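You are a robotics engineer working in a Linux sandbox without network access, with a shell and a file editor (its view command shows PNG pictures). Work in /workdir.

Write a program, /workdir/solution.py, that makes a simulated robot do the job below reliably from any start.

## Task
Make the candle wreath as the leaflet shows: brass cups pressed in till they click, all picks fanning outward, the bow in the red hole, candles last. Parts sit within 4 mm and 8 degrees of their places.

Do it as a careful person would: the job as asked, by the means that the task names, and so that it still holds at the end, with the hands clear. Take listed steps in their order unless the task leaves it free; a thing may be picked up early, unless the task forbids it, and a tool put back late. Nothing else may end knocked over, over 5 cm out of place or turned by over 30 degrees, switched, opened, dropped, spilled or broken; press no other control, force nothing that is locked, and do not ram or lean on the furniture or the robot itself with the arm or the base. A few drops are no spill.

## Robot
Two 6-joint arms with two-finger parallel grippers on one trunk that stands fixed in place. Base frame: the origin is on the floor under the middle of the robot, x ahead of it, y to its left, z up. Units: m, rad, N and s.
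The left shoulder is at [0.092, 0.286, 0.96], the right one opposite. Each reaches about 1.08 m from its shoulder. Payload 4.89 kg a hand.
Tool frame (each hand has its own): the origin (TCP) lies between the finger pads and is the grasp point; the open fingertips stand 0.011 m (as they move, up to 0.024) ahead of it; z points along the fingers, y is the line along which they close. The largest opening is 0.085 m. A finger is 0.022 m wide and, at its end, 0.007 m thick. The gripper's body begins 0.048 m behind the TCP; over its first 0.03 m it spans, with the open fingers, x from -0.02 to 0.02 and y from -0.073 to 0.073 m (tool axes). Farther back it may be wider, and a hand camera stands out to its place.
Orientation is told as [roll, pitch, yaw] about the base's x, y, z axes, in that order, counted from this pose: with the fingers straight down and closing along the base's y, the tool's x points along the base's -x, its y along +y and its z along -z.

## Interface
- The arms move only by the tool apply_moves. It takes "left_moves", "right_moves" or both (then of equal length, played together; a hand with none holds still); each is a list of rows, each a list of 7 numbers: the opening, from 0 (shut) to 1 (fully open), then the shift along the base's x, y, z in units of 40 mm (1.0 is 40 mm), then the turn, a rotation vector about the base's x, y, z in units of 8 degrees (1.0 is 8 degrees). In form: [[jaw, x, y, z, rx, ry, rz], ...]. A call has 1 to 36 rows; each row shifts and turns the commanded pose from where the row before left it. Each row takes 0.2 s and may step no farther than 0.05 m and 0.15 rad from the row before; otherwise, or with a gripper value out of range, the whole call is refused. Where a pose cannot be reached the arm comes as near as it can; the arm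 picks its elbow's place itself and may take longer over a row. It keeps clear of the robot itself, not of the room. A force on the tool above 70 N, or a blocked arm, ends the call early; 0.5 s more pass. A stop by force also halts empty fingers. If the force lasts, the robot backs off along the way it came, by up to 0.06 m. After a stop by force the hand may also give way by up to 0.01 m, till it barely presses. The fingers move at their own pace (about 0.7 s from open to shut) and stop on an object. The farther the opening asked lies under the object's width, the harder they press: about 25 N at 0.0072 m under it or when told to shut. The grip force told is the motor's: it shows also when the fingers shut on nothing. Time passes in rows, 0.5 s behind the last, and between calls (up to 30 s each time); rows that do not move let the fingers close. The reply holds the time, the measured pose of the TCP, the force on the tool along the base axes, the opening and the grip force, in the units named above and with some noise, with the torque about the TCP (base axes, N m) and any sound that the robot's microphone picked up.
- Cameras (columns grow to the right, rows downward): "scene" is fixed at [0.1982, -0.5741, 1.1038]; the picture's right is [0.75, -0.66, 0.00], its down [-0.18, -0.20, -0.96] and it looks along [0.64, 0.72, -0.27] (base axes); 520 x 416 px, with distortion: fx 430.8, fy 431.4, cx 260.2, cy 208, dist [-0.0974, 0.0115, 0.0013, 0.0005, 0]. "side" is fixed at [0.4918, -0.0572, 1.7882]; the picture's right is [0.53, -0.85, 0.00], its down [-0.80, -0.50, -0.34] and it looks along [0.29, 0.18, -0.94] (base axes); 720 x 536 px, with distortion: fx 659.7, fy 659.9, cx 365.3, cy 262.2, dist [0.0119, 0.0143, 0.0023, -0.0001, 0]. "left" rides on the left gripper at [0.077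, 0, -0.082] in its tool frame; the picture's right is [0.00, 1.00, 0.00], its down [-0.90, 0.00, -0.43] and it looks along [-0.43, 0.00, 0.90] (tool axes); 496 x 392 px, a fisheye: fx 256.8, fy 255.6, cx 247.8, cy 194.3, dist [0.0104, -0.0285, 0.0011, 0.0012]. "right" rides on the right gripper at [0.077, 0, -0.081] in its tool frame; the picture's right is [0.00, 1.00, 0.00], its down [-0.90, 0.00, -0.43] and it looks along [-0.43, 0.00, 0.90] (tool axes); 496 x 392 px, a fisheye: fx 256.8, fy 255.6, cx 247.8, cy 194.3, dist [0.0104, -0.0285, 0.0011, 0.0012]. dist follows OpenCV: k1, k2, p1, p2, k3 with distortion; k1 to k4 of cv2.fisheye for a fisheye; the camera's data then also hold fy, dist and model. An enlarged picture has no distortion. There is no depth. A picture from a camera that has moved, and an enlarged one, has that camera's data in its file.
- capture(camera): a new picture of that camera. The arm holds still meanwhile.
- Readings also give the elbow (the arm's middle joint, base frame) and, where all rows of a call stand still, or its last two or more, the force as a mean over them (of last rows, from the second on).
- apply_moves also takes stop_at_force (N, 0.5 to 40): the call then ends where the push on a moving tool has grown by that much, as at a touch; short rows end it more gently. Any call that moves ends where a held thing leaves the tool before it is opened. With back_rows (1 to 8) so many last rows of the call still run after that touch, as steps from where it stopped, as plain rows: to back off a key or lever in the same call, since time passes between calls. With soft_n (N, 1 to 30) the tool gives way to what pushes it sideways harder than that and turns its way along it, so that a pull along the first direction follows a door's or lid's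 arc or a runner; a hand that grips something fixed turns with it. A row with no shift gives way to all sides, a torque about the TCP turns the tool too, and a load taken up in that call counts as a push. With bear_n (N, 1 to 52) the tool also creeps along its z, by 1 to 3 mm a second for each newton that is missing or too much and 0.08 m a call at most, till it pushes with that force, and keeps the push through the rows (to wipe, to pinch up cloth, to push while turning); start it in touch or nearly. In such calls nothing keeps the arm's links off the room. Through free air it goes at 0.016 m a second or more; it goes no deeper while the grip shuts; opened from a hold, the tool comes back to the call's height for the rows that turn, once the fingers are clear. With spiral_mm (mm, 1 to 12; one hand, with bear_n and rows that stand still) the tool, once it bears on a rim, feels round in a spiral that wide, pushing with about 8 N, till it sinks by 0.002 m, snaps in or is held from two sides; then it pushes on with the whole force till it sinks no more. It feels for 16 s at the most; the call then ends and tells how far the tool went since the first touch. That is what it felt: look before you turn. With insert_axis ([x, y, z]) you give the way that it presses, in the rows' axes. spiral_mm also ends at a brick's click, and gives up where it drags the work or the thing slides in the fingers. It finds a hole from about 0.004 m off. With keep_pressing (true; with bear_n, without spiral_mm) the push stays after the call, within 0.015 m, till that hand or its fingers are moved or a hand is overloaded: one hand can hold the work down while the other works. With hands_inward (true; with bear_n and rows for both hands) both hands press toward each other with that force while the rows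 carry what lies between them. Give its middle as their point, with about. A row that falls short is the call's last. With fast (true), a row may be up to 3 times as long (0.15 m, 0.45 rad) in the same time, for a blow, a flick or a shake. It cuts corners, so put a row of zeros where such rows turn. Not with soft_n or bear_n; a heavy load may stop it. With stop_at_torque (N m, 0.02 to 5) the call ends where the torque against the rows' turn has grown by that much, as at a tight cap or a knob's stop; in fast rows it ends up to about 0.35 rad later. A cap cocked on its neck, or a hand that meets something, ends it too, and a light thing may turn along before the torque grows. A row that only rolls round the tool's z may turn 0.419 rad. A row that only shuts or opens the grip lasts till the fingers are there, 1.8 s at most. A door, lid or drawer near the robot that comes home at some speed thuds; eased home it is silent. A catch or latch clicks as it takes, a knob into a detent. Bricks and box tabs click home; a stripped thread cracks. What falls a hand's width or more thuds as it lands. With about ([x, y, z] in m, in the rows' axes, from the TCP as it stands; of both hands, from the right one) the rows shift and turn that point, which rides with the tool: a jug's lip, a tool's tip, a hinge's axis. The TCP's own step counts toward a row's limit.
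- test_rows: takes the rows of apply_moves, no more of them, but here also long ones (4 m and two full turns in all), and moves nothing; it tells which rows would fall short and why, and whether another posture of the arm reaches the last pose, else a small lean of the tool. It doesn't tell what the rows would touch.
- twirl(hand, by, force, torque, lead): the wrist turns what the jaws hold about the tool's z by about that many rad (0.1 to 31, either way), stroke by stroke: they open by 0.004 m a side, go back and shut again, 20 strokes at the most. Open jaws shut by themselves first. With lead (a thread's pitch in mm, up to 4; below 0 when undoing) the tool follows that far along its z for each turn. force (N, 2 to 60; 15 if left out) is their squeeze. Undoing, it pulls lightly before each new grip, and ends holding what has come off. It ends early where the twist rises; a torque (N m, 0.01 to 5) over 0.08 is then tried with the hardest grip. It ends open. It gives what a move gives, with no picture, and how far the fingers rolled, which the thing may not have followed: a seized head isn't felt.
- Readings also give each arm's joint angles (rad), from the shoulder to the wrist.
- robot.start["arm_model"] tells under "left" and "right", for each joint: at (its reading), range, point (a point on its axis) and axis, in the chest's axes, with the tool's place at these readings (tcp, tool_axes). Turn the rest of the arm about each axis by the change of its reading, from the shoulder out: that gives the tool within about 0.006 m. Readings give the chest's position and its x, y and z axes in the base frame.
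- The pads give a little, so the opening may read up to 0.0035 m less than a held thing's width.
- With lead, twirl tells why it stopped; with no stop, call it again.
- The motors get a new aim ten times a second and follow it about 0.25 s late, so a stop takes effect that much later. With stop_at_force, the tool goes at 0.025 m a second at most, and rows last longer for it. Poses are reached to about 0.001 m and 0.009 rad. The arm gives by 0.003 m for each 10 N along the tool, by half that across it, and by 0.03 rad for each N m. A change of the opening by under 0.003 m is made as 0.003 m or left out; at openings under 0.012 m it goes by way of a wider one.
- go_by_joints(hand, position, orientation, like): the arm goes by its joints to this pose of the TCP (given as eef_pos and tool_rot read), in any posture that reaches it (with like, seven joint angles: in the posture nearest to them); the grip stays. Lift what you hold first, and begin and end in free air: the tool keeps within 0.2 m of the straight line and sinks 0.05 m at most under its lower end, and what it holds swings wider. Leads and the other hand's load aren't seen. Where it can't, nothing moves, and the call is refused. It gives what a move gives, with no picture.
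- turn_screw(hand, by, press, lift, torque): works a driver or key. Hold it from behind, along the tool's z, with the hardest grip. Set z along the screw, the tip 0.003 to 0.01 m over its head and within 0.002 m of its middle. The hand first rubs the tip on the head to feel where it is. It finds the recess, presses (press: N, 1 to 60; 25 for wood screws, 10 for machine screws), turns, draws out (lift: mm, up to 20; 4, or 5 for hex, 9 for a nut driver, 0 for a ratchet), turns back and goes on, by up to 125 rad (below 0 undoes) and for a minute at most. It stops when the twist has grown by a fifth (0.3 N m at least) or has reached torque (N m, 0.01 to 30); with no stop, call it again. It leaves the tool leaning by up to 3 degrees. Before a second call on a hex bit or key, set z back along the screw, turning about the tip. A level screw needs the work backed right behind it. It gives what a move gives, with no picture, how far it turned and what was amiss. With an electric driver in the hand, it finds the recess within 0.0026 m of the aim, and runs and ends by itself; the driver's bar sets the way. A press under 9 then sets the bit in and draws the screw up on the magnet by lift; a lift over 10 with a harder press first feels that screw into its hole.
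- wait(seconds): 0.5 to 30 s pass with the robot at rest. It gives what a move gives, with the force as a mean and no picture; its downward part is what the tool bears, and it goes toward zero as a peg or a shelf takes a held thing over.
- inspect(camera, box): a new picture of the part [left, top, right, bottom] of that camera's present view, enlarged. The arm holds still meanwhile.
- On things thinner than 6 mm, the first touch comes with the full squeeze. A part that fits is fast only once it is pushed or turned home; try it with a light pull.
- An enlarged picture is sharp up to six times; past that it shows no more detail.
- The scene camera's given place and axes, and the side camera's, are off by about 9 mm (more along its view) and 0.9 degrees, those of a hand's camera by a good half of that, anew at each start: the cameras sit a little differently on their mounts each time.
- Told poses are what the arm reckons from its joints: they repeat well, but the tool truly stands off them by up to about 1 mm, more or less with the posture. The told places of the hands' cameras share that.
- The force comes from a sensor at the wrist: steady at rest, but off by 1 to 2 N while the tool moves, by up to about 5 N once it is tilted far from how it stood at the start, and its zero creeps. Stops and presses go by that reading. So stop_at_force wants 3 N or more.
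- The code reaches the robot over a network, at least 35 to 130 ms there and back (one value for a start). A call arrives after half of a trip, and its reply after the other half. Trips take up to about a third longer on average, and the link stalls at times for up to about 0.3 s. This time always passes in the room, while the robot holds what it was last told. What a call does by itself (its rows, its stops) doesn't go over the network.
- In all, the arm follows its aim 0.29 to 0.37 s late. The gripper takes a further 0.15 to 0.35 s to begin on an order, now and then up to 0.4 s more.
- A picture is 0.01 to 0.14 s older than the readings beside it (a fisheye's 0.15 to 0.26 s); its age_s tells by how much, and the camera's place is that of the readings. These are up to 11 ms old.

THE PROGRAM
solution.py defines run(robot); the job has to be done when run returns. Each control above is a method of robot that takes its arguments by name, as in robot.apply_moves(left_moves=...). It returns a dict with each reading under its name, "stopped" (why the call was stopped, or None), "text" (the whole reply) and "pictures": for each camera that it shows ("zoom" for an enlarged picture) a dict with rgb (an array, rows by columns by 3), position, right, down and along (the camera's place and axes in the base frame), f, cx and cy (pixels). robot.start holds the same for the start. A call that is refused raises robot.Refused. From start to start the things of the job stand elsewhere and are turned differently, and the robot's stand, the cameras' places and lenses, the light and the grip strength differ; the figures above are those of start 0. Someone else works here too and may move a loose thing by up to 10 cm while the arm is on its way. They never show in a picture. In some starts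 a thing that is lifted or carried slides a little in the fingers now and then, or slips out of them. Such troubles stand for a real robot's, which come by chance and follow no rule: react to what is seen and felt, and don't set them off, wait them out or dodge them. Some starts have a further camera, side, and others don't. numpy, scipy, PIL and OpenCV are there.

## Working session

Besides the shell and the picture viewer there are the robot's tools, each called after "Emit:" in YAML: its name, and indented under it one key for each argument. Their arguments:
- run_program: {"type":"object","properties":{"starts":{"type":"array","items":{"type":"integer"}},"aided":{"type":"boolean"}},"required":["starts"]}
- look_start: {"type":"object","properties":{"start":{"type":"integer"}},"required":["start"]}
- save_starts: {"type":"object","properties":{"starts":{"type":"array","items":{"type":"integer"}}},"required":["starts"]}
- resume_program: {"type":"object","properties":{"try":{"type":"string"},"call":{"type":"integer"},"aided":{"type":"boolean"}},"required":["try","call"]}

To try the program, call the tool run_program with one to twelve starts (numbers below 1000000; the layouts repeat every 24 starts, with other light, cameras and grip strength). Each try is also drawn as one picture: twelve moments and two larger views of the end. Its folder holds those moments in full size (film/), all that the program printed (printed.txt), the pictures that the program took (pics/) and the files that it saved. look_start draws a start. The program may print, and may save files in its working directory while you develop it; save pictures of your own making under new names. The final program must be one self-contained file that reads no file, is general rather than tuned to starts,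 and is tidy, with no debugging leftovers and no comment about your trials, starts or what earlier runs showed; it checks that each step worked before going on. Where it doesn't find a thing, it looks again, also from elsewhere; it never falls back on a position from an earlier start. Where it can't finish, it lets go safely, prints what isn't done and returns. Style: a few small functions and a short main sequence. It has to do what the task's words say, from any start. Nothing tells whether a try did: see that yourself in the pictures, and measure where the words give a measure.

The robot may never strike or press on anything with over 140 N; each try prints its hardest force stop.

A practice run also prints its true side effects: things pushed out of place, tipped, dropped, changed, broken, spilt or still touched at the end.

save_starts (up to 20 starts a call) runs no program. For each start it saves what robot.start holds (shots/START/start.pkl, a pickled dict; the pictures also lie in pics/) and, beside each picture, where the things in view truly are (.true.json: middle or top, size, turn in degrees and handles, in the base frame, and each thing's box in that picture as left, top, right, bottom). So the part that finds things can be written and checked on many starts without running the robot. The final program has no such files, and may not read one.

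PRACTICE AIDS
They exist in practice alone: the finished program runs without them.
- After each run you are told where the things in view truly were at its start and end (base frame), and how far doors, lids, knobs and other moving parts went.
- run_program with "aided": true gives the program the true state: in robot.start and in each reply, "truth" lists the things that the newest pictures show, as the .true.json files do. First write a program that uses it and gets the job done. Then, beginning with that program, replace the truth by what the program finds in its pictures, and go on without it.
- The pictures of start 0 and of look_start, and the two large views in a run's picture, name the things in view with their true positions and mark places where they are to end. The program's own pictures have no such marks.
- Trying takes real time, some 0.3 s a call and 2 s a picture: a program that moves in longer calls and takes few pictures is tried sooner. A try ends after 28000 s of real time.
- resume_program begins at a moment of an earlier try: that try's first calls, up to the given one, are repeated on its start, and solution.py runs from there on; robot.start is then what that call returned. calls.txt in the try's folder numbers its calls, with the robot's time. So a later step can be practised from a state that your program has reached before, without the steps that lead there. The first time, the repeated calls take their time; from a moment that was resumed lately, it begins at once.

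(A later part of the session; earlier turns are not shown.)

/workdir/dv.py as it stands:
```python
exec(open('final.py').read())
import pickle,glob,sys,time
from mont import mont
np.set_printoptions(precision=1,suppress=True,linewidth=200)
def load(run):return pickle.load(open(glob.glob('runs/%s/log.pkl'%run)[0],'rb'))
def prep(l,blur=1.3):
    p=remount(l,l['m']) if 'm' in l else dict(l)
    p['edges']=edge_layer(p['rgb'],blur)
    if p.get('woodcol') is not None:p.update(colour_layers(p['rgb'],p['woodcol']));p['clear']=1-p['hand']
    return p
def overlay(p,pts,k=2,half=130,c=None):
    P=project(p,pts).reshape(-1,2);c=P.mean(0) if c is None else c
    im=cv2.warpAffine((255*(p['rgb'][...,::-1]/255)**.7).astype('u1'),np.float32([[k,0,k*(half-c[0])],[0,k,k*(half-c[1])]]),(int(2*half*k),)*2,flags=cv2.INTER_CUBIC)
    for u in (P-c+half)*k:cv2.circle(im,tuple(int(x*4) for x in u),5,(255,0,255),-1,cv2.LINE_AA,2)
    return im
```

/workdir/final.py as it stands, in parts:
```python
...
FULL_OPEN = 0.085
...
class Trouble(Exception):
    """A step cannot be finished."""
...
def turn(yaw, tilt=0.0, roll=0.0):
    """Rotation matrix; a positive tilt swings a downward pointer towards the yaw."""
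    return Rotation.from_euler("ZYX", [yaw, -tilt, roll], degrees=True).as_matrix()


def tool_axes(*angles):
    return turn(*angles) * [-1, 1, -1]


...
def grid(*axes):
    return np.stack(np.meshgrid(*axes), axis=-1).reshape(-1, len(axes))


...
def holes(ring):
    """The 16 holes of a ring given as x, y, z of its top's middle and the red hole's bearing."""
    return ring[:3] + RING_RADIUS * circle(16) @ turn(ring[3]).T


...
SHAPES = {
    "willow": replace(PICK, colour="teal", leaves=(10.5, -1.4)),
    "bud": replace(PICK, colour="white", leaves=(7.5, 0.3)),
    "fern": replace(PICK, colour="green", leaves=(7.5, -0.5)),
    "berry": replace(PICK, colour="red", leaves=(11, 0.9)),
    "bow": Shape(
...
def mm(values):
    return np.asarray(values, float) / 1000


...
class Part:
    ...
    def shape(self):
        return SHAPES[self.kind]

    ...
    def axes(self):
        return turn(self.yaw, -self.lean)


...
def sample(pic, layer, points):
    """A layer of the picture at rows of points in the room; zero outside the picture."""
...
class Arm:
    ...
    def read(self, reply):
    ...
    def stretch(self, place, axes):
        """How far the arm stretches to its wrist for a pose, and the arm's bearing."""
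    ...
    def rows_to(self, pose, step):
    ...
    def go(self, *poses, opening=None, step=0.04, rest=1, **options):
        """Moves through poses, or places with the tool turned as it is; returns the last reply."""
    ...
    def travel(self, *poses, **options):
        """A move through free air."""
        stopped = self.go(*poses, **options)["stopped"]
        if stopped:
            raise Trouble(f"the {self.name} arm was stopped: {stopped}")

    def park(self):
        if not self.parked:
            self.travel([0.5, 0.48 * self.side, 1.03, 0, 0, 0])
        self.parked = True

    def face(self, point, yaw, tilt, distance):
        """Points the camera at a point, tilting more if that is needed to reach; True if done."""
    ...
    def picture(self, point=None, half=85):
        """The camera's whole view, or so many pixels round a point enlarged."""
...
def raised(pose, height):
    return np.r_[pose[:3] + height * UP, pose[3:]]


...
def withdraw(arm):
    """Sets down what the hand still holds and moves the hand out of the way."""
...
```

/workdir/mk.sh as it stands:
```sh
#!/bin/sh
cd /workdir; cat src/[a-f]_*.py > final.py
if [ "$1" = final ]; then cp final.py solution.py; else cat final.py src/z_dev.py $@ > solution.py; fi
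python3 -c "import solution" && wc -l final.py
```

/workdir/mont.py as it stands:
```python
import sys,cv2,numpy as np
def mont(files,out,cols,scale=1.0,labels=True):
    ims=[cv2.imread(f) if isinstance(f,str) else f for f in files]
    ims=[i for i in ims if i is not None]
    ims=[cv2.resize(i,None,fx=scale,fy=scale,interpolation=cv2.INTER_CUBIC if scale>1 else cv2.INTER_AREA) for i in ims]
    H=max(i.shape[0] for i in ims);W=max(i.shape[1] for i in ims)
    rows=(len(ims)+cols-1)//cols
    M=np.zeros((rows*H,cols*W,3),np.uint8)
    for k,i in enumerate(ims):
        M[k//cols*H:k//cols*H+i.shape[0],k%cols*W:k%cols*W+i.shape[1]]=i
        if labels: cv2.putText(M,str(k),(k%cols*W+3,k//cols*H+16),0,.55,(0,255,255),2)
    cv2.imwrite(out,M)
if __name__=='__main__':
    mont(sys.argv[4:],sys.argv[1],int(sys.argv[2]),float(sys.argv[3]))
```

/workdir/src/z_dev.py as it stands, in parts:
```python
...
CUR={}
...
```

View /workdir/v/a.png

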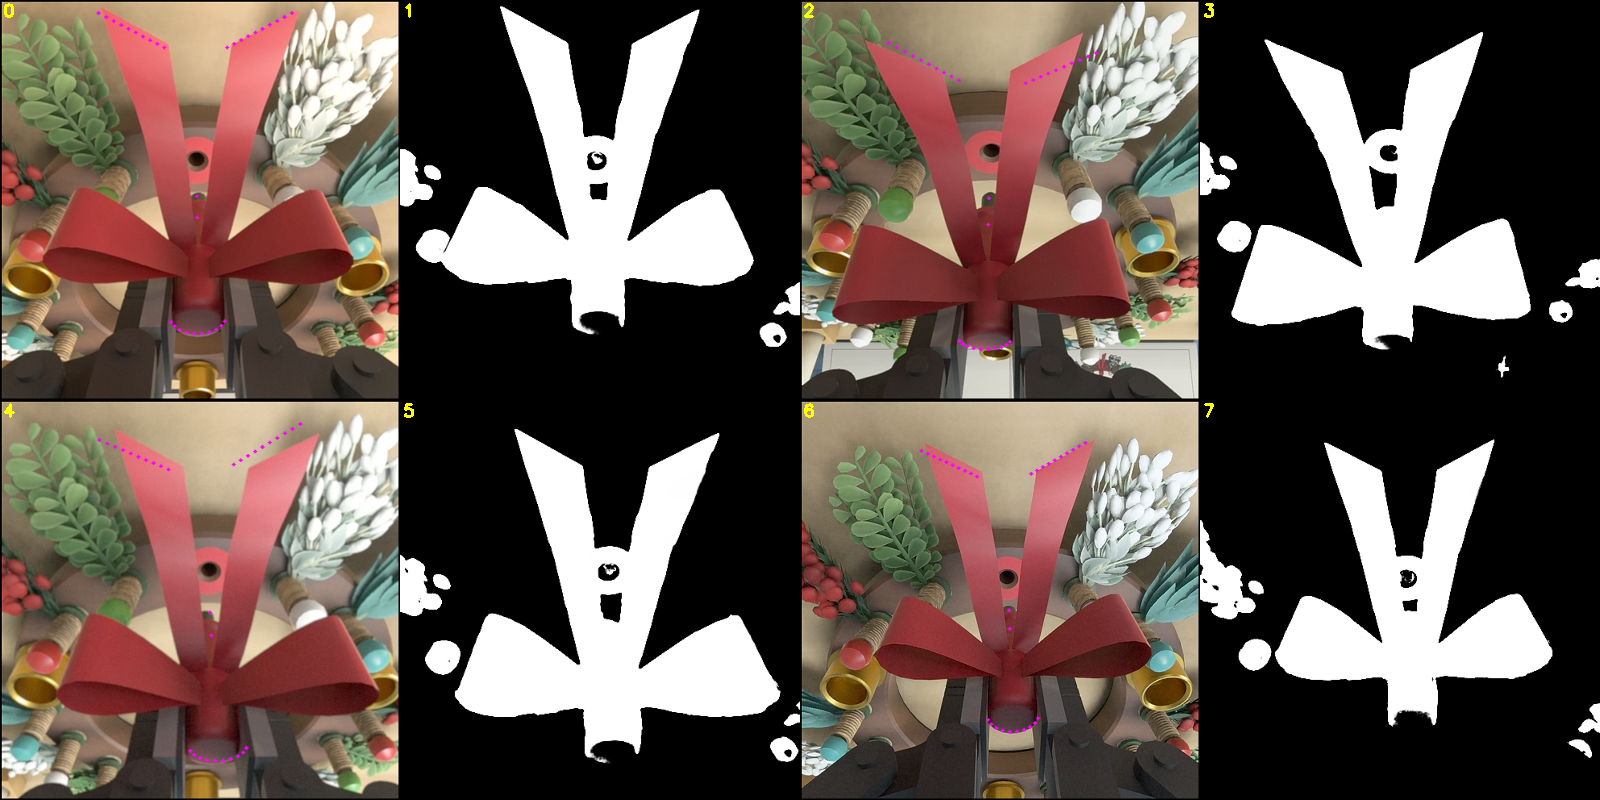

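```bash
cd /workdir && python3 - <<'EOF'
import pickle,glob,collections
for r in sorted(glob.glob('runs/01[1-4]_*/log.pkl')):
    L=pickle.load(open(r,'rb'))
    print(r[5:17],dict(collections.Counter(l['tag'][0] for l in L)),list(L[-1]['cur'].keys()) if r.endswith('1/log.pkl') else '')
L=pickle.load(open('runs/013_start4/log.pkl','rb'))
print([(i,l['tag'][0],l['rgb'].shape[:2],round(l['f'])) for i,l in enumerate(L)][18:28]);print(L[30]['cur']['choose'],L[30]['cur']['take'])
EOF
```

```text
011_start2/l {'f': 3, 'r': 8, 's': 47, 'g': 19, 'h': 19, 'm': 13, 'd': 19} 
011_start7/l {'f': 3, 'r': 8, 's': 47, 'g': 19, 'h': 19, 'd': 19} 
012_start1/l {'calibrate': 10, 'rack_views': 8, 'measure': 13, 'take': 7, 'carry': 7, 'insert': 5} ['fit_ring', 'find_parts', 'choose', 'measure', 'take', 'put_pose', 'insert', 'sits_right']
013_start11/ {'calibrate': 10, 'rack_views': 8, 'measure': 40, 'take': 19, 'carry': 19} ['fit_ring', 'find_parts', 'choose', 'measure', 'take', 'put_pose', 'insert', 'sits_right']
013_start12/ {'calibrate': 10, 'rack_views': 8, 'measure': 1, 'take': 1, 'carry': 1, 'fit_part': 1} 
013_start4/l {'calibrate': 10, 'rack_views': 8, 'measure': 40, 'take': 19, 'carry': 19} 
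013_start6/l {'calibrate': 10, 'rack_views': 8, 'measure': 40, 'take': 19, 'carry': 19} 
013_start8/l {'calibrate': 10, 'rack_views': 8, 'measure': 40, 'take': 19, 'carry': 19} 
013_start9/l {'calibrate': 10, 'rack_views': 8, 'measure': 40, 'take': 19, 'carry': 19} 
014_start1/l {'calibrate': 10, 'rack_views': 32, 'measure': 21, 'look_in_hand': 8} ['fit_ring', 'find_parts', 'choose', 'measure', 'plan', 'part', 'goal', 'take', 'put_pose', 'carry', 'look_in_hand', 'seat_round', 'insert', 'sits_right', 'seat_pick']
014_start12/ {'calibrate': 10, 'rack_views': 8, 'measure': 15, 'look_in_hand': 16} 
[(18, 'measure', (496, 496), 646), (19, 'take', (496, 496), 604), (20, 'carry', (496, 496), 604), (21, 'measure', (496, 496), 647), (22, 'measure', (496, 496), 643), (23, 'take', (496, 496), 604), (24, 'carry', (496, 496), 604), (25, 'measure', (496, 496), 646), (26, 'measure', (496, 496), 644), (27, 'take', (496, 496), 604)]
[{'kind': 'willow', 'at': array([ 0.8333071 , -0.19285992,  0.75898768]), 'yaw': np.float64(270.0), 'in_ring': False, 'score': np.float64(0.435958401584514)}, {'cost': np.float64(2.8473221797882657), 'arm': 'right', 'tilt': 30, 'take_yaw': -50, 'put_yaw': np.float64(-49.749287644961555)}] [array([0.003377  , 0.        , 0.03080084]), array([[-9.84198389e-01, -1.61986731e-03, -1.77061872e-01],
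       [-1.64587255e-03,  9.99998646e-01, -0.00000000e+00],
       [ 1.77061632e-01,  2.91421276e-04, -9.84199722e-01]])]
```

```bash
cd /workdir && cat > t32.py <<'EOF'
from dv import *
def local(pic,l):
    R=l['R'];return dict(pic,position=(pic['position']-l['p'])@R,right=pic['right']@R,down=pic['down']@R,along=pic['along']@R)
def reg(a,b,shape,foot,axes):
    top=max(h for *_,h in shape.bulk[:2])
    body=foot+mm(grid(np.linspace(-1.5,1.5,15)*shape.width/2,np.linspace(-8,top+8,30)))@np.array([[0,1,0],axes[:,2]])
    pts=body
    if shape.spray:pts=np.vstack([body,foot+mm(grid(np.linspace(15,78,32),np.linspace(-30,30,25),[shape.leaves[0]]))@axes.T])
    cols=[shape.colour]+(['collar'] if shape.spray else [])
    la,lb=[cv2.GaussianBlur(np.dstack([p[c] for c in cols]+[p['rgb'][...,0]*0+1]).astype('f4'),(0,0),1.5) for p in(a,b)]
    trials=grid(np.linspace(-20,3,47),np.linspace(-12,60,73))
    piv=foot+mm(shape.pivot)*axes[:,2];up=axes[:,2]
    sgn=np.sign(axes[1,1])
    Rm=Rotation.from_rotvec(trials[:,1:2]*[0,sgn,0],degrees=True).as_matrix()
    P=piv+mm(trials[:,:1]*up)[:,None]+(pts-piv)@Rm.transpose(0,2,1)
    A=sample(a,la,pts[None]);B=sample(b,lb,P)
    w=A[...,-1]*B[...,-1]
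    s=(np.minimum(A,B)[...,:-1].sum(-1)*w).sum(1)/((np.maximum(A,B)[...,:-1].sum(-1)*w).sum(1)+20)
    z=np.flatnonzero((trials==0).all(1))[0]
    return trials[s.argmax()],s.max(),s[z]
for r in sys.argv[1:]:
    L=load(r);out=[]
    for i,l in enumerate(L):
        if l['tag'][0]=='take':a=local(prep(l),l)
        if l['tag'][0] in('carry','insert'):
            k=l['cur']['choose'][0]['kind'];g=l['cur']['take']
            t,s,s0=reg(a,local(prep(l),l),SHAPES[k],g[0],g[1]);out.append('%s %.1f/%d %.2f-%.2f'%(k[:3],*t,s,s0))
    print(r,' | '.join(out))
EOF
python3 t32.py 012_start1 013_start4 013_start6 013_start9 013_start11
```

```text
012_start1 cup 0.5/-1 0.78-0.77 | cup 0.0/0 0.82-0.82 | cup 0.5/-1 0.79-0.79 | wil -0.5/0 0.81-0.80 | wil 1.5/1 0.46-0.44 | wil 1.0/1 0.49-0.48 | bud 0.5/5 0.42-0.41 | bud -1.0/4 0.42-0.41 | bud 1.0/5 0.40-0.39 | bud -3.0/2 0.41-0.39 | bud -2.5/-3 0.38-0.37 | bud -1.0/3 0.40-0.39
013_start4 cup 1.0/-4 0.82-0.80 | cup -0.5/2 0.83-0.83 | cup 0.0/1 0.84-0.84 | wil 0.5/0 0.81-0.80 | wil 0.5/1 0.52-0.51 | wil -1.0/0 0.45-0.42 | bud 0.0/0 0.54-0.54 | bud 2.0/1 0.36-0.34 | bud -1.0/-1 0.48-0.48 | fer -0.5/-1 0.63-0.63 | fer 0.0/0 0.69-0.69 | fer -1.0/0 0.53-0.49 | ber -0.5/1 0.46-0.44 | ber 0.5/0 0.80-0.79 | ber -1.0/0 0.73-0.67 | bow -1.0/-1 0.85-0.85 | can -2.0/20 0.62-0.56 | can -3.5/13 0.59-0.54 | can -2.0/18 0.55-0.51
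013_start6 cup 0.0/-1 0.83-0.83 | cup 0.0/0 0.84-0.84 | cup 0.0/1 0.85-0.85 | wil 0.0/0 0.75-0.75 | wil 2.0/2 0.48-0.47 | wil -0.5/0 0.51-0.51 | bud -0.5/0 0.58-0.56 | bud -1.0/-1 0.35-0.35 | bud -1.0/0 0.50-0.49 | fer 0.0/1 0.60-0.60 | fer 0.0/0 0.59-0.59 | fer 0.0/0 0.67-0.67 | ber 0.0/1 0.45-0.44 | ber 0.0/0 0.70-0.70 | ber 0.0/0 0.78-0.78 | bow -8.0/4 0.51-0.44 | can -2.5/17 0.55-0.47 | can -6.5/6 0.63-0.53 | can -6.5/13 0.46-0.39
013_start9 cup 0.0/-2 0.86-0.86 | cup 0.0/1 0.84-0.84 | cup 0.5/0 0.86-0.84 | wil 0.0/0 0.76-0.76 | wil -0.5/0 0.60-0.57 | wil 0.5/0 0.48-0.48 | bud 0.0/0 0.70-0.70 | bud -1.0/-1 0.37-0.37 | bud 1.0/0 0.49-0.46 | fer -0.5/0 0.62-0.60 | fer -1.0/0 0.71-0.64 | fer -0.5/0 0.63-0.61 | ber -1.5/0 0.45-0.43 | ber 0.0/0 0.83-0.83 | ber 0.0/0 0.74-0.74 | bow 1.5/-2 0.86-0.85 | can -8.5/7 0.62-0.53 | can -9.5/4 0.64-0.53 | can -13.0/7 0.51-0.43
013_start11 cup 0.0/0 0.81-0.81 | cup -0.5/0 0.83-0.82 | cup 0.0/0 0.84-0.84 | wil -0.5/0 0.80-0.80 | wil -0.5/1 0.48-0.45 | wil -1.0/-1 0.44-0.43 | bud 0.0/0 0.65-0.65 | bud 3.0/-10 0.24-0.23 | bud -1.5/-2 0.47-0.46 | fer -0.5/0 0.64-0.63 | fer 0.0/0 0.63-0.63 | fer 0.5/0 0.67-0.67 | ber -1.0/1 0.54-0.50 | ber 0.0/0 0.83-0.83 | ber 0.5/0 0.79-0.78 | bow 0.0/-1 0.82-0.82 | can -4.5/26 0.57-0.50 | can -11.5/4 0.46-0.41 | can -4.5/13 0.46-0.42
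```

```bash
cd /workdir && cat > src/z_drop.py <<'EOF'
import os
RNG=np.random.default_rng(int.from_bytes(os.urandom(4),'little'))
class Dropped(Exception):pass
def drop(arm,part,pose):
    lift, start = 0.105 if part.kind in ("bow", "candle") else 0.075, arm.goal
    rows=arm.rows_to(raised(start,0.02),0.02)+arm.rows_to(raised(start,lift+.006),0.02);n=len(rows)
    arm.goal=raised(pose,lift);rows+=arm.rows_to(arm.goal,0.04)
    k=int(RNG.integers(n-3,len(rows)+1))
    rows=[[0 if i<k else 0.55,*map(float,r)] for i,r in enumerate(rows+[[0]*6]*3)][:k+3][:36]
    r=arm.robot.apply_moves(**{arm.name+'_moves':rows});arm.read(r);arm.aim=arm.pose.copy();arm.goal=arm.pose.copy()
    arm.go(opening=0.05,rest=4)
def look_round(arm,point):
    bearing=arm.stretch(point,tool_axes(0))[1]
    return [arm.picture() for yaw,tilt in((-130,10),(-65,15),(0,-10),(0,25),(65,15),(130,10)) if arm.face(point,bearing+yaw,tilt,0.25)]
_c=carry
def carry(arm,part,pose):
    if RNG.random()<{'cup':.7,'bow':1,'candle':.7}.get(part.kind,.45) and not part.in_ring:
        drop(arm,part,pose);raise Dropped(arm,part)
    return _c(arm,part,pose)
_ds=do_step
def do_step(arms,parts,steps):
    if steps[0][0]=='candle' and not any(p.kind=='cup' and p.in_ring and np.linalg.norm(p.at-holes(arms[0].ring)[steps[0][1][0]])<.01 for p in parts):RNG_=1
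    try:_ds(arms,parts,steps)
    except Dropped as d:
        arm,part=d.args;parts.remove(part);pt=np.r_[arm.place[:2],arm.ring[2]]
        arm.travel(raised(arm.pose,0.05),opening=FULL_OPEN)
        CUR['drop']=dict(kind=part.kind,point=pt,parts=[dict(vars(p)) for p in parts],id=arm.robot.n)
        look_round(arm,pt);CUR.pop('drop');arm.park()
    except Trouble as t:
        print('SKIP',steps[0],t)
        for a in arms:withdraw(a)
        c=CUR['choose'];parts[:]=[p for p in parts if p.in_ring or p.kind!=c['kind'] or np.linalg.norm(p.at-c['at'])>0.02]
def survey2(arms,wanted):raise Trouble('gone')
_sv=survey
def survey(arms,wanted):
    return _sv(arms,wanted) if len(wanted)==19 else survey2(arms,wanted)
EOF
./mk.sh src/z_drop.py
```

```text
913 final.py
```

Emit:
run_program:
  starts: [4,6,8,9]
  aided: true

```text
start 4: the program ran to its end; ended at 774 s after 398 calls; force stops 0; side effects: none; picture: runs/016_start4/film.png
truly, at the start (base frame, m): dinner candle middle [0.925, -0.049, 0.79], turned -90.0 degrees; dinner candle middle [0.925, -0.1, 0.79], turned -90.0 degrees; dinner candle middle [0.925, -0.151, 0.79], turned -90.0 degrees; willow pick middle [0.835, 0.476, 0.769], turned 90.0 degrees; willow pick middle [0.833, -0.225, 0.769], turned -90.0 degrees; willow pick middle [0.671, 0.475, 0.769], turned 90.0 degrees; bud pick middle [0.67, -0.226, 0.769], turned -90.0 degrees; bud pick middle [0.67, -0.105, 0.769], turned -90.0 degrees; bud pick middle [0.752, 0.355, 0.769], turned 90.0 degrees; fern pick middle [0.752, -0.106, 0.769], turned -90.0 degrees; fern pick middle [0.752, -0.225, 0.769], turned -90.0 degrees; fern pick middle [0.67, 0.356, 0.769], turned 90.0 degrees; berry pick middle [0.833, -0.106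, 0.769], turned -90.0 degrees; berry pick middle [0.753, 0.476, 0.769], turned 90.0 degrees; berry pick middle [0.835, 0.356, 0.769], turned 90.0 degrees; bow pick middle [0.925, -0.236, 0.777], turned -90.0 degrees
truly, at the end (base frame, m): dinner candle middle [0.985, 0.103, 0.74], turned -180.0 degrees; dinner candle middle [0.764, 0.213, 0.822], turned -81.0 degrees; dinner candle middle [0.753, 0.105, 0.761], turned 128.0 degrees; willow pick middle [0.919, 0.176, 0.773], turned 26.0 degrees; willow pick middle [0.799, -0.004, 0.773], turned -90.0 degrees; willow pick middle [0.709, 0.216, 0.773], turned 135.0 degrees; bud pick middle [0.843, 0.004, 0.773], turned -78.0 degrees; bud pick middle [0.813, 0.106, 0.757], turned -6.0 degrees; bud pick middle [0.682, 0.176, 0.773], turned 155.0 degrees; fern pick middle [0.682, 0.074, 0.773], turned -155.0 degrees; fern pick middle [0.887, 0.03, 0.774], turned -54.0 degrees; fern pick middle [0.852, 0.238, 0.768], turned 46.0 degrees; berry pick middle [0.708, 0.034, 0.773], turned -135.0 degrees; berry pick middle [0.768, 0.399, 0.767], turned 90.0 degrees; berry pick middle [0.831, 0.346, 0.764], turned 85.0 degrees; bow pick middle [0.853, -0.133, 0.769], turned -112.0 degrees
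  260 l 515 drop [0.7843, 0.2925, 0.8844] [  0.2 -16.8  90.3] F[0.4, 0.1, -0.8] w0.0465   heard: thud
  315 l 627 drop [0.8908, 0.1282, 0.952] [ -0.1 -30.1 -19.9] F[-0.4, -2.3, -0.8] w0.0468   heard: thud
  332 r 659 drop [0.76, 0.0358, 0.9519] [  0.  -15.1  19.9] F[0.1, 0.9, 1.0] w0.0468   heard: thud
105 SHIFT candle foot [ 0.2 -0.4 -6.5] slant 0.0
109 SHIFT candle foot [ 0.1  0.7 -5.4] slant 0.0
The wreath is finished.

start 6: the program ran to its end; ended at 780 s after 414 calls; force stops 0; side effects: none; picture: runs/016_start6/film.png
truly, at the start (base frame, m): dinner candle middle [0.925, -0.199, 0.79], turned -90.0 degrees; dinner candle middle [0.925, -0.25, 0.79], turned -90.0 degrees; dinner candle middle [0.925, -0.301, 0.79], turned -90.0 degrees; willow pick middle [0.835, 0.326, 0.769], turned 90.0 degrees; willow pick middle [0.833, -0.375, 0.769], turned -90.0 degrees; willow pick middle [0.671, 0.325, 0.769], turned 90.0 degrees; bud pick middle [0.67, -0.376, 0.769], turned -90.0 degrees; bud pick middle [0.67, -0.255, 0.769], turned -90.0 degrees; bud pick middle [0.752, 0.205, 0.769], turned 90.0 degrees; fern pick middle [0.752, -0.256, 0.769], turned -90.0 degrees; fern pick middle [0.752, -0.375, 0.769], turned -90.0 degrees; fern pick middle [0.67, 0.206, 0.769], turned 90.0 degrees; berry pick middle [0.833, -0.256, 0.769], turned -90.0 degrees; berry pick middle [0.753, 0.326, 0.769], turned 90.0 degrees; berry pick middle [0.835, 0.206, 0.769], turned 90.0 degrees; bow pick middle [0.925, -0.386, 0.777], turned -90.0 degrees
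truly, at the end (base frame, m): dinner candle middle [0.894, -0.025, 0.814], turned -70.0 degrees; dinner candle middle [0.814, -0.155, 0.79], turned -84.0 degrees; dinner candle middle [0.764, 0.063, 0.818], turned -81.0 degrees; willow pick middle [0.919, 0.025, 0.773], turned 24.0 degrees; willow pick middle [0.786, -0.265, 0.764], turned -105.0 degrees; willow pick middle [0.707, 0.078, 0.767], turned 130.0 degrees; bud pick middle [0.859, 0.085, 0.768], turned 54.0 degrees; bud pick middle [0.849, -0.144, 0.773], turned -69.0 degrees; bud pick middle [0.681, 0.025, 0.773], turned 157.0 degrees; fern pick middle [0.727, -0.13, 0.767], turned -110.0 degrees; fern pick middle [0.891, -0.116, 0.773], turned -45.0 degrees; fern pick middle [0.703, 0.173, 0.768], turned 95.0 degrees; berry pick middle [0.691, -0.109, 0.766], turned -140.0 degrees; berry pick middle [0.919, -0.076, 0.773], turned -24.0 degrees; berry pick middle [0.832, 0.196, 0.764], turned 86.0 degrees; bow pick middle [0.921, -0.371, 0.768], turned -90.0 degrees
  47 l 96 drop [0.8923, -0.0232, 0.8713] [  0.2 -20.1 -30.1] F[-0.3, 0.4, -0.5] w0.0473   heard: thud
56 SHIFT bud foot [-2.1 -0.7 -0.6] slant 3.9
SKIP ('bud', (10, 15)) the bud does not go into its hole
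  232 l 428 drop [0.7687, 0.1037, 0.8842] [  0.3 -21.4  64.7] F[-0.7, -0.4, 1.0] w0.0464   heard: thud
91 SHIFT berry foot [-3.4 -4.9  2.5] slant 11.0
92 SHIFT berry foot [  1.7   1.3 -17.9] slant 3.8
SKIP ('berry', (2,)) gone
  384 r 724 drop [0.761, -0.1124, 0.9503] [  0.1 -10.4 -10. ] F[-0.3, -0.7, -0.8] w0.0464   heard: thud
The wreath is finished.

start 8: the program ran to its end; ended at 652 s after 341 calls; force stops 0; side effects: none; picture: runs/016_start8/film.png
truly, at the start (base frame, m): dinner candle middle [0.925, -0.099, 0.79], turned -90.0 degrees; dinner candle middle [0.925, -0.15, 0.79], turned -90.0 degrees; dinner candle middle [0.925, -0.201, 0.79], turned -90.0 degrees; willow pick middle [0.835, 0.426, 0.769], turned 90.0 degrees; willow pick middle [0.833, -0.275, 0.769], turned -90.0 degrees; willow pick middle [0.671, 0.425, 0.769], turned 90.0 degrees; bud pick middle [0.67, -0.276, 0.769], turned -90.0 degrees; bud pick middle [0.67, -0.155, 0.769], turned -90.0 degrees; bud pick middle [0.752, 0.305, 0.769], turned 90.0 degrees; fern pick middle [0.752, -0.156, 0.769], turned -90.0 degrees; fern pick middle [0.752, -0.275, 0.769], turned -90.0 degrees; fern pick middle [0.67, 0.306, 0.769], turned 90.0 degrees; berry pick middle [0.833, -0.156, 0.769], turned -90.0 degrees; berry pick middle [0.753, 0.426, 0.769], turned 90.0 degrees; berry pick middle [0.835, 0.306, 0.769], turned 90.0 degrees; bow pick middle [0.925, -0.286, 0.777], turned -90.0 degrees
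truly, at the end (base frame, m): dinner candle middle [0.925, -0.099, 0.79], turned -96.0 degrees; dinner candle middle [0.777, 0.13, 0.79], turned -72.0 degrees; dinner candle middle [1.022, -0.147, 0.74], turned 60.0 degrees; willow pick middle [0.709, 0.166, 0.773], turned 135.0 degrees; willow pick middle [0.8, -0.054, 0.773], turned -90.0 degrees; willow pick middle [0.667, 0.417, 0.764], turned 86.0 degrees; bud pick middle [0.711, -0.195, 0.765], turned -88.0 degrees; bud pick middle [0.892, 0.166, 0.773], turned 45.0 degrees; bud pick middle [0.731, 0.241, 0.767], turned 103.0 degrees; fern pick middle [0.681, 0.025, 0.773], turned -157.0 degrees; fern pick middle [0.892, -0.016, 0.773], turned -45.0 degrees; fern pick middle [0.851, 0.193, 0.774], turned 64.0 degrees; berry pick middle [0.709, -0.016, 0.773], turned -135.0 degrees; berry pick middle [0.918, 0.024, 0.773], turned -25.0 degrees; berry pick middle [0.8, 0.204, 0.773], turned 91.0 degrees; bow pick middle [0.873, -0.159, 0.765], turned -134.0 degrees
  139 r 266 drop [0.7507, -0.1237, 0.8825] [ -0.1 -26.1 -56.8] F[1.1, 1.1, -0.1] w0.0464   heard: thud
  173 l 328 drop [0.7352, 0.2052, 0.8858] [ -0.1 -21.   95.6] F[0.2, -0.4, 0.7] w0.0464   heard: thud
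  330 r 633 drop [0.7619, 0.161, 0.9497] [ -0.3 -15.2  40.1] F[0.0, -0.1, 0.0] w0.0464   heard: thud
The wreath is finished.

start 9: the program ran to its end; ended at 732 s after 386 calls; force stops 0; side effects: none; picture: runs/016_start9/film.png
truly, at the start (base frame, m): dinner candle middle [0.925, -0.199, 0.79], turned -90.0 degrees; dinner candle middle [0.925, -0.25, 0.79], turned -90.0 degrees; dinner candle middle [0.925, -0.301, 0.79], turned -90.0 degrees; willow pick middle [0.835, 0.326, 0.769], turned 90.0 degrees; willow pick middle [0.833, -0.375, 0.769], turned -90.0 degrees; willow pick middle [0.671, 0.325, 0.769], turned 90.0 degrees; bud pick middle [0.67, -0.376, 0.769], turned -90.0 degrees; bud pick middle [0.67, -0.255, 0.769], turned -90.0 degrees; bud pick middle [0.752, 0.205, 0.769], turned 90.0 degrees; fern pick middle [0.752, -0.256, 0.769], turned -90.0 degrees; fern pick middle [0.752, -0.375, 0.769], turned -90.0 degrees; fern pick middle [0.67, 0.206, 0.769], turned 90.0 degrees; berry pick middle [0.833, -0.256, 0.769], turned -90.0 degrees; berry pick middle [0.753, 0.326, 0.769], turned 90.0 degrees; berry pick middle [0.835, 0.206, 0.769], turned 90.0 degrees; bow pick middle [0.925, -0.386, 0.777], turned -90.0 degrees
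truly, at the end (base frame, m): dinner candle middle [0.895, -0.025, 0.818], turned -70.0 degrees; dinner candle middle [0.883, -0.243, 0.751], turned -157.0 degrees; dinner candle middle [0.76, 0.033, 0.77], turned -138.0 degrees; willow pick middle [0.833, 0.297, 0.769], turned 93.0 degrees; willow pick middle [0.813, -0.319, 0.767], turned -65.0 degrees; willow pick middle [0.704, 0.078, 0.767], turned 133.0 degrees; bud pick middle [0.892, 0.066, 0.773], turned 44.0 degrees; bud pick middle [0.862, -0.135, 0.773], turned -42.0 degrees; bud pick middle [0.682, 0.027, 0.773], turned 153.0 degrees; fern pick middle [0.791, -0.166, 0.753], turned -15.0 degrees; fern pick middle [0.682, -0.077, 0.773], turned -153.0 degrees; fern pick middle [0.704, 0.175, 0.768], turned 94.0 degrees; berry pick middle [0.814, -0.228, 0.769], turned -124.0 degrees; berry pick middle [0.786, 0.094, 0.768], turned 74.0 degrees; berry pick middle [0.848, 0.137, 0.755], turned 9.0 degrees; bow pick middle [0.841, -0.152, 0.782], turned 43.0 degrees
  97 r 182 drop [0.8166, -0.2288, 0.8834] [  0.  -15.6 -89.7] F[0.5, -1.3, 1.6] w0.0473   heard: thud
  219 l 413 drop [0.7496, 0.1146, 0.8837] [  0.  -21.2  66.3] F[0.8, -0.8, -0.3] w0.0464   heard: thud
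  354 r 674 drop [0.7891, -0.1353, 0.9473] [  0.1 -10.2 -13.4] F[-0.3, -1.0, 0.1] w0.0464   heard: thud
The wreath is finished.
```

```bash
cd /workdir && cat > drops.py <<'EOF'
from dv import *
def cases(pat):
    out=[]
    for f in sorted(glob.glob('runs/%s/log.pkl'%pat)):
        L=pickle.load(open(f,'rb'));G={}
        for l in L:
            if 'drop' in l['cur']:G.setdefault(l['cur']['drop']['id'],[]).append(l)
        for k,v in G.items():
            d=v[0]['cur']['drop'];T=[t for l in v for t in l['truth'] if d['kind'] in t['name']]
            T=[t for t in T if all(np.linalg.norm((p['at']+turn(p['yaw'])@[.032 if p['kind']!='candle' else 0,0,0]-t['centre'])[:2])>.012 for p in d['parts'] if p['kind']==d['kind'])]
            t=min(T,key=lambda t:np.linalg.norm(t['centre']-d['point'])) if T else None
            for l in v:l.pop('truth');l['cur']=None
            out.append(dict(d,run=f[5:-8],pics=v,truth=t))
    return out
if __name__=='__main__':
    C=cases('016_*');pickle.dump(C,open('drops.pkl','wb'));ims=[]
    for i,c in enumerate(C):
        t=c['truth'];pt=np.array(t['centre']) if t else c['point']
        print(i,c['kind'],len(c['pics']),(t['tilt'],int(np.linalg.norm((pt-c['point'])[:2])*1e3)) if t else '',end=' | ')
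        l=min(c['pics'],key=lambda l:abs(np.arctan2(l['R'][0,2],-l['R'][2,2])+.17)+abs(l['R'][1,2]))
        ims.append(overlay(l,pt[None],1.1,90))
    mont(ims,'v/a.png',8,1)
EOF
python3 drops.py
```

```text
0 cup 5  | 1 cup 6  | 2 bud 6 (17, 19) | 3 fern 6 (36, 31) | 4 berry 6 (32, 51) | 5 berry 6 (32, 70) | 6 bow 4 (90, 22) | 7 candle 4 (90, 98) | 8 candle 5 (105, 69) | 9 cup 4  | 10 cup 4  | 11 willow 6 (92, 77) | 12 willow 6 (39, 49) | 13 fern 6 (1, 95) | 14 fern 6 (32, 33) | 15 berry 6 (31, 26) | 16 bow 5 (23, 73) | 17 candle 6 (0, 68) | 18 willow 6 (33, 26) | 19 bud 6 (4, 81) | 20 bud 6 (4, 35) | 21 bow 5 (58, 71) | 22 candle 4 (0, 71) | 23 candle 4 (0, 68) | 24 candle 4 (0, 34) | 25 cup 4  | 26 cup 5  | 27 willow 6 (5, 91) | 28 willow 6 (1, 61) | 29 willow 6 (39, 48) | 30 fern 4 (115, 100) | 31 fern 6 (1, 74) | 32 berry 4 (156, 83) | 33 berry 6 (37, 29) | 34 berry 6 (1, 88) | 35 bow 6 (82, 36) | 36 candle 4 (0, 4) | 37 candle 6 (90, 143) | 38 candle 4 (66, 28) | 
```

View /workdir/v/a.png

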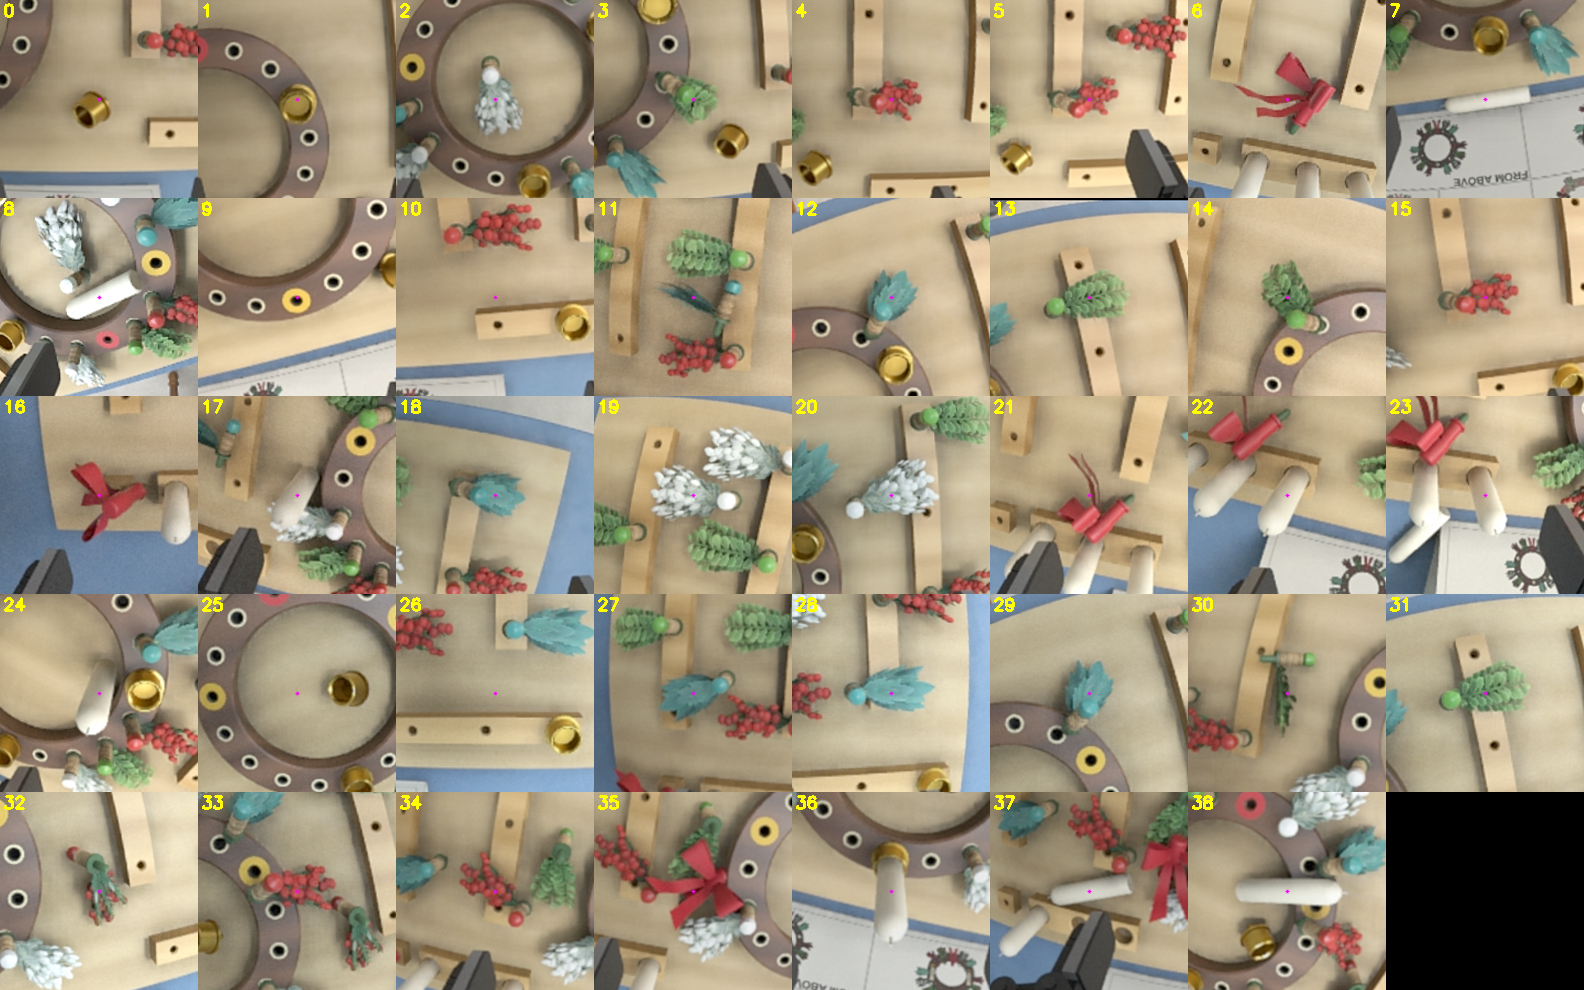

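```bash
cd /workdir && python3 - <<'EOF'
import pickle,numpy as np
exec(open('dv.py').read())
C=pickle.load(open('drops.pkl','rb'))
ims=[]
for i in (0,11,30,32,6,37,38,20):
    c=C[i];t=c['truth'];pt=np.array(t['centre']) if t else c['point']-[0,0,.01]
    for j in (1,-2):
        l=c['pics'][j];ims.append(overlay(l,pt[None],2.2,60))
mont(ims,'v/a.png',6,1)
EOF
```

```text
(no output)
```

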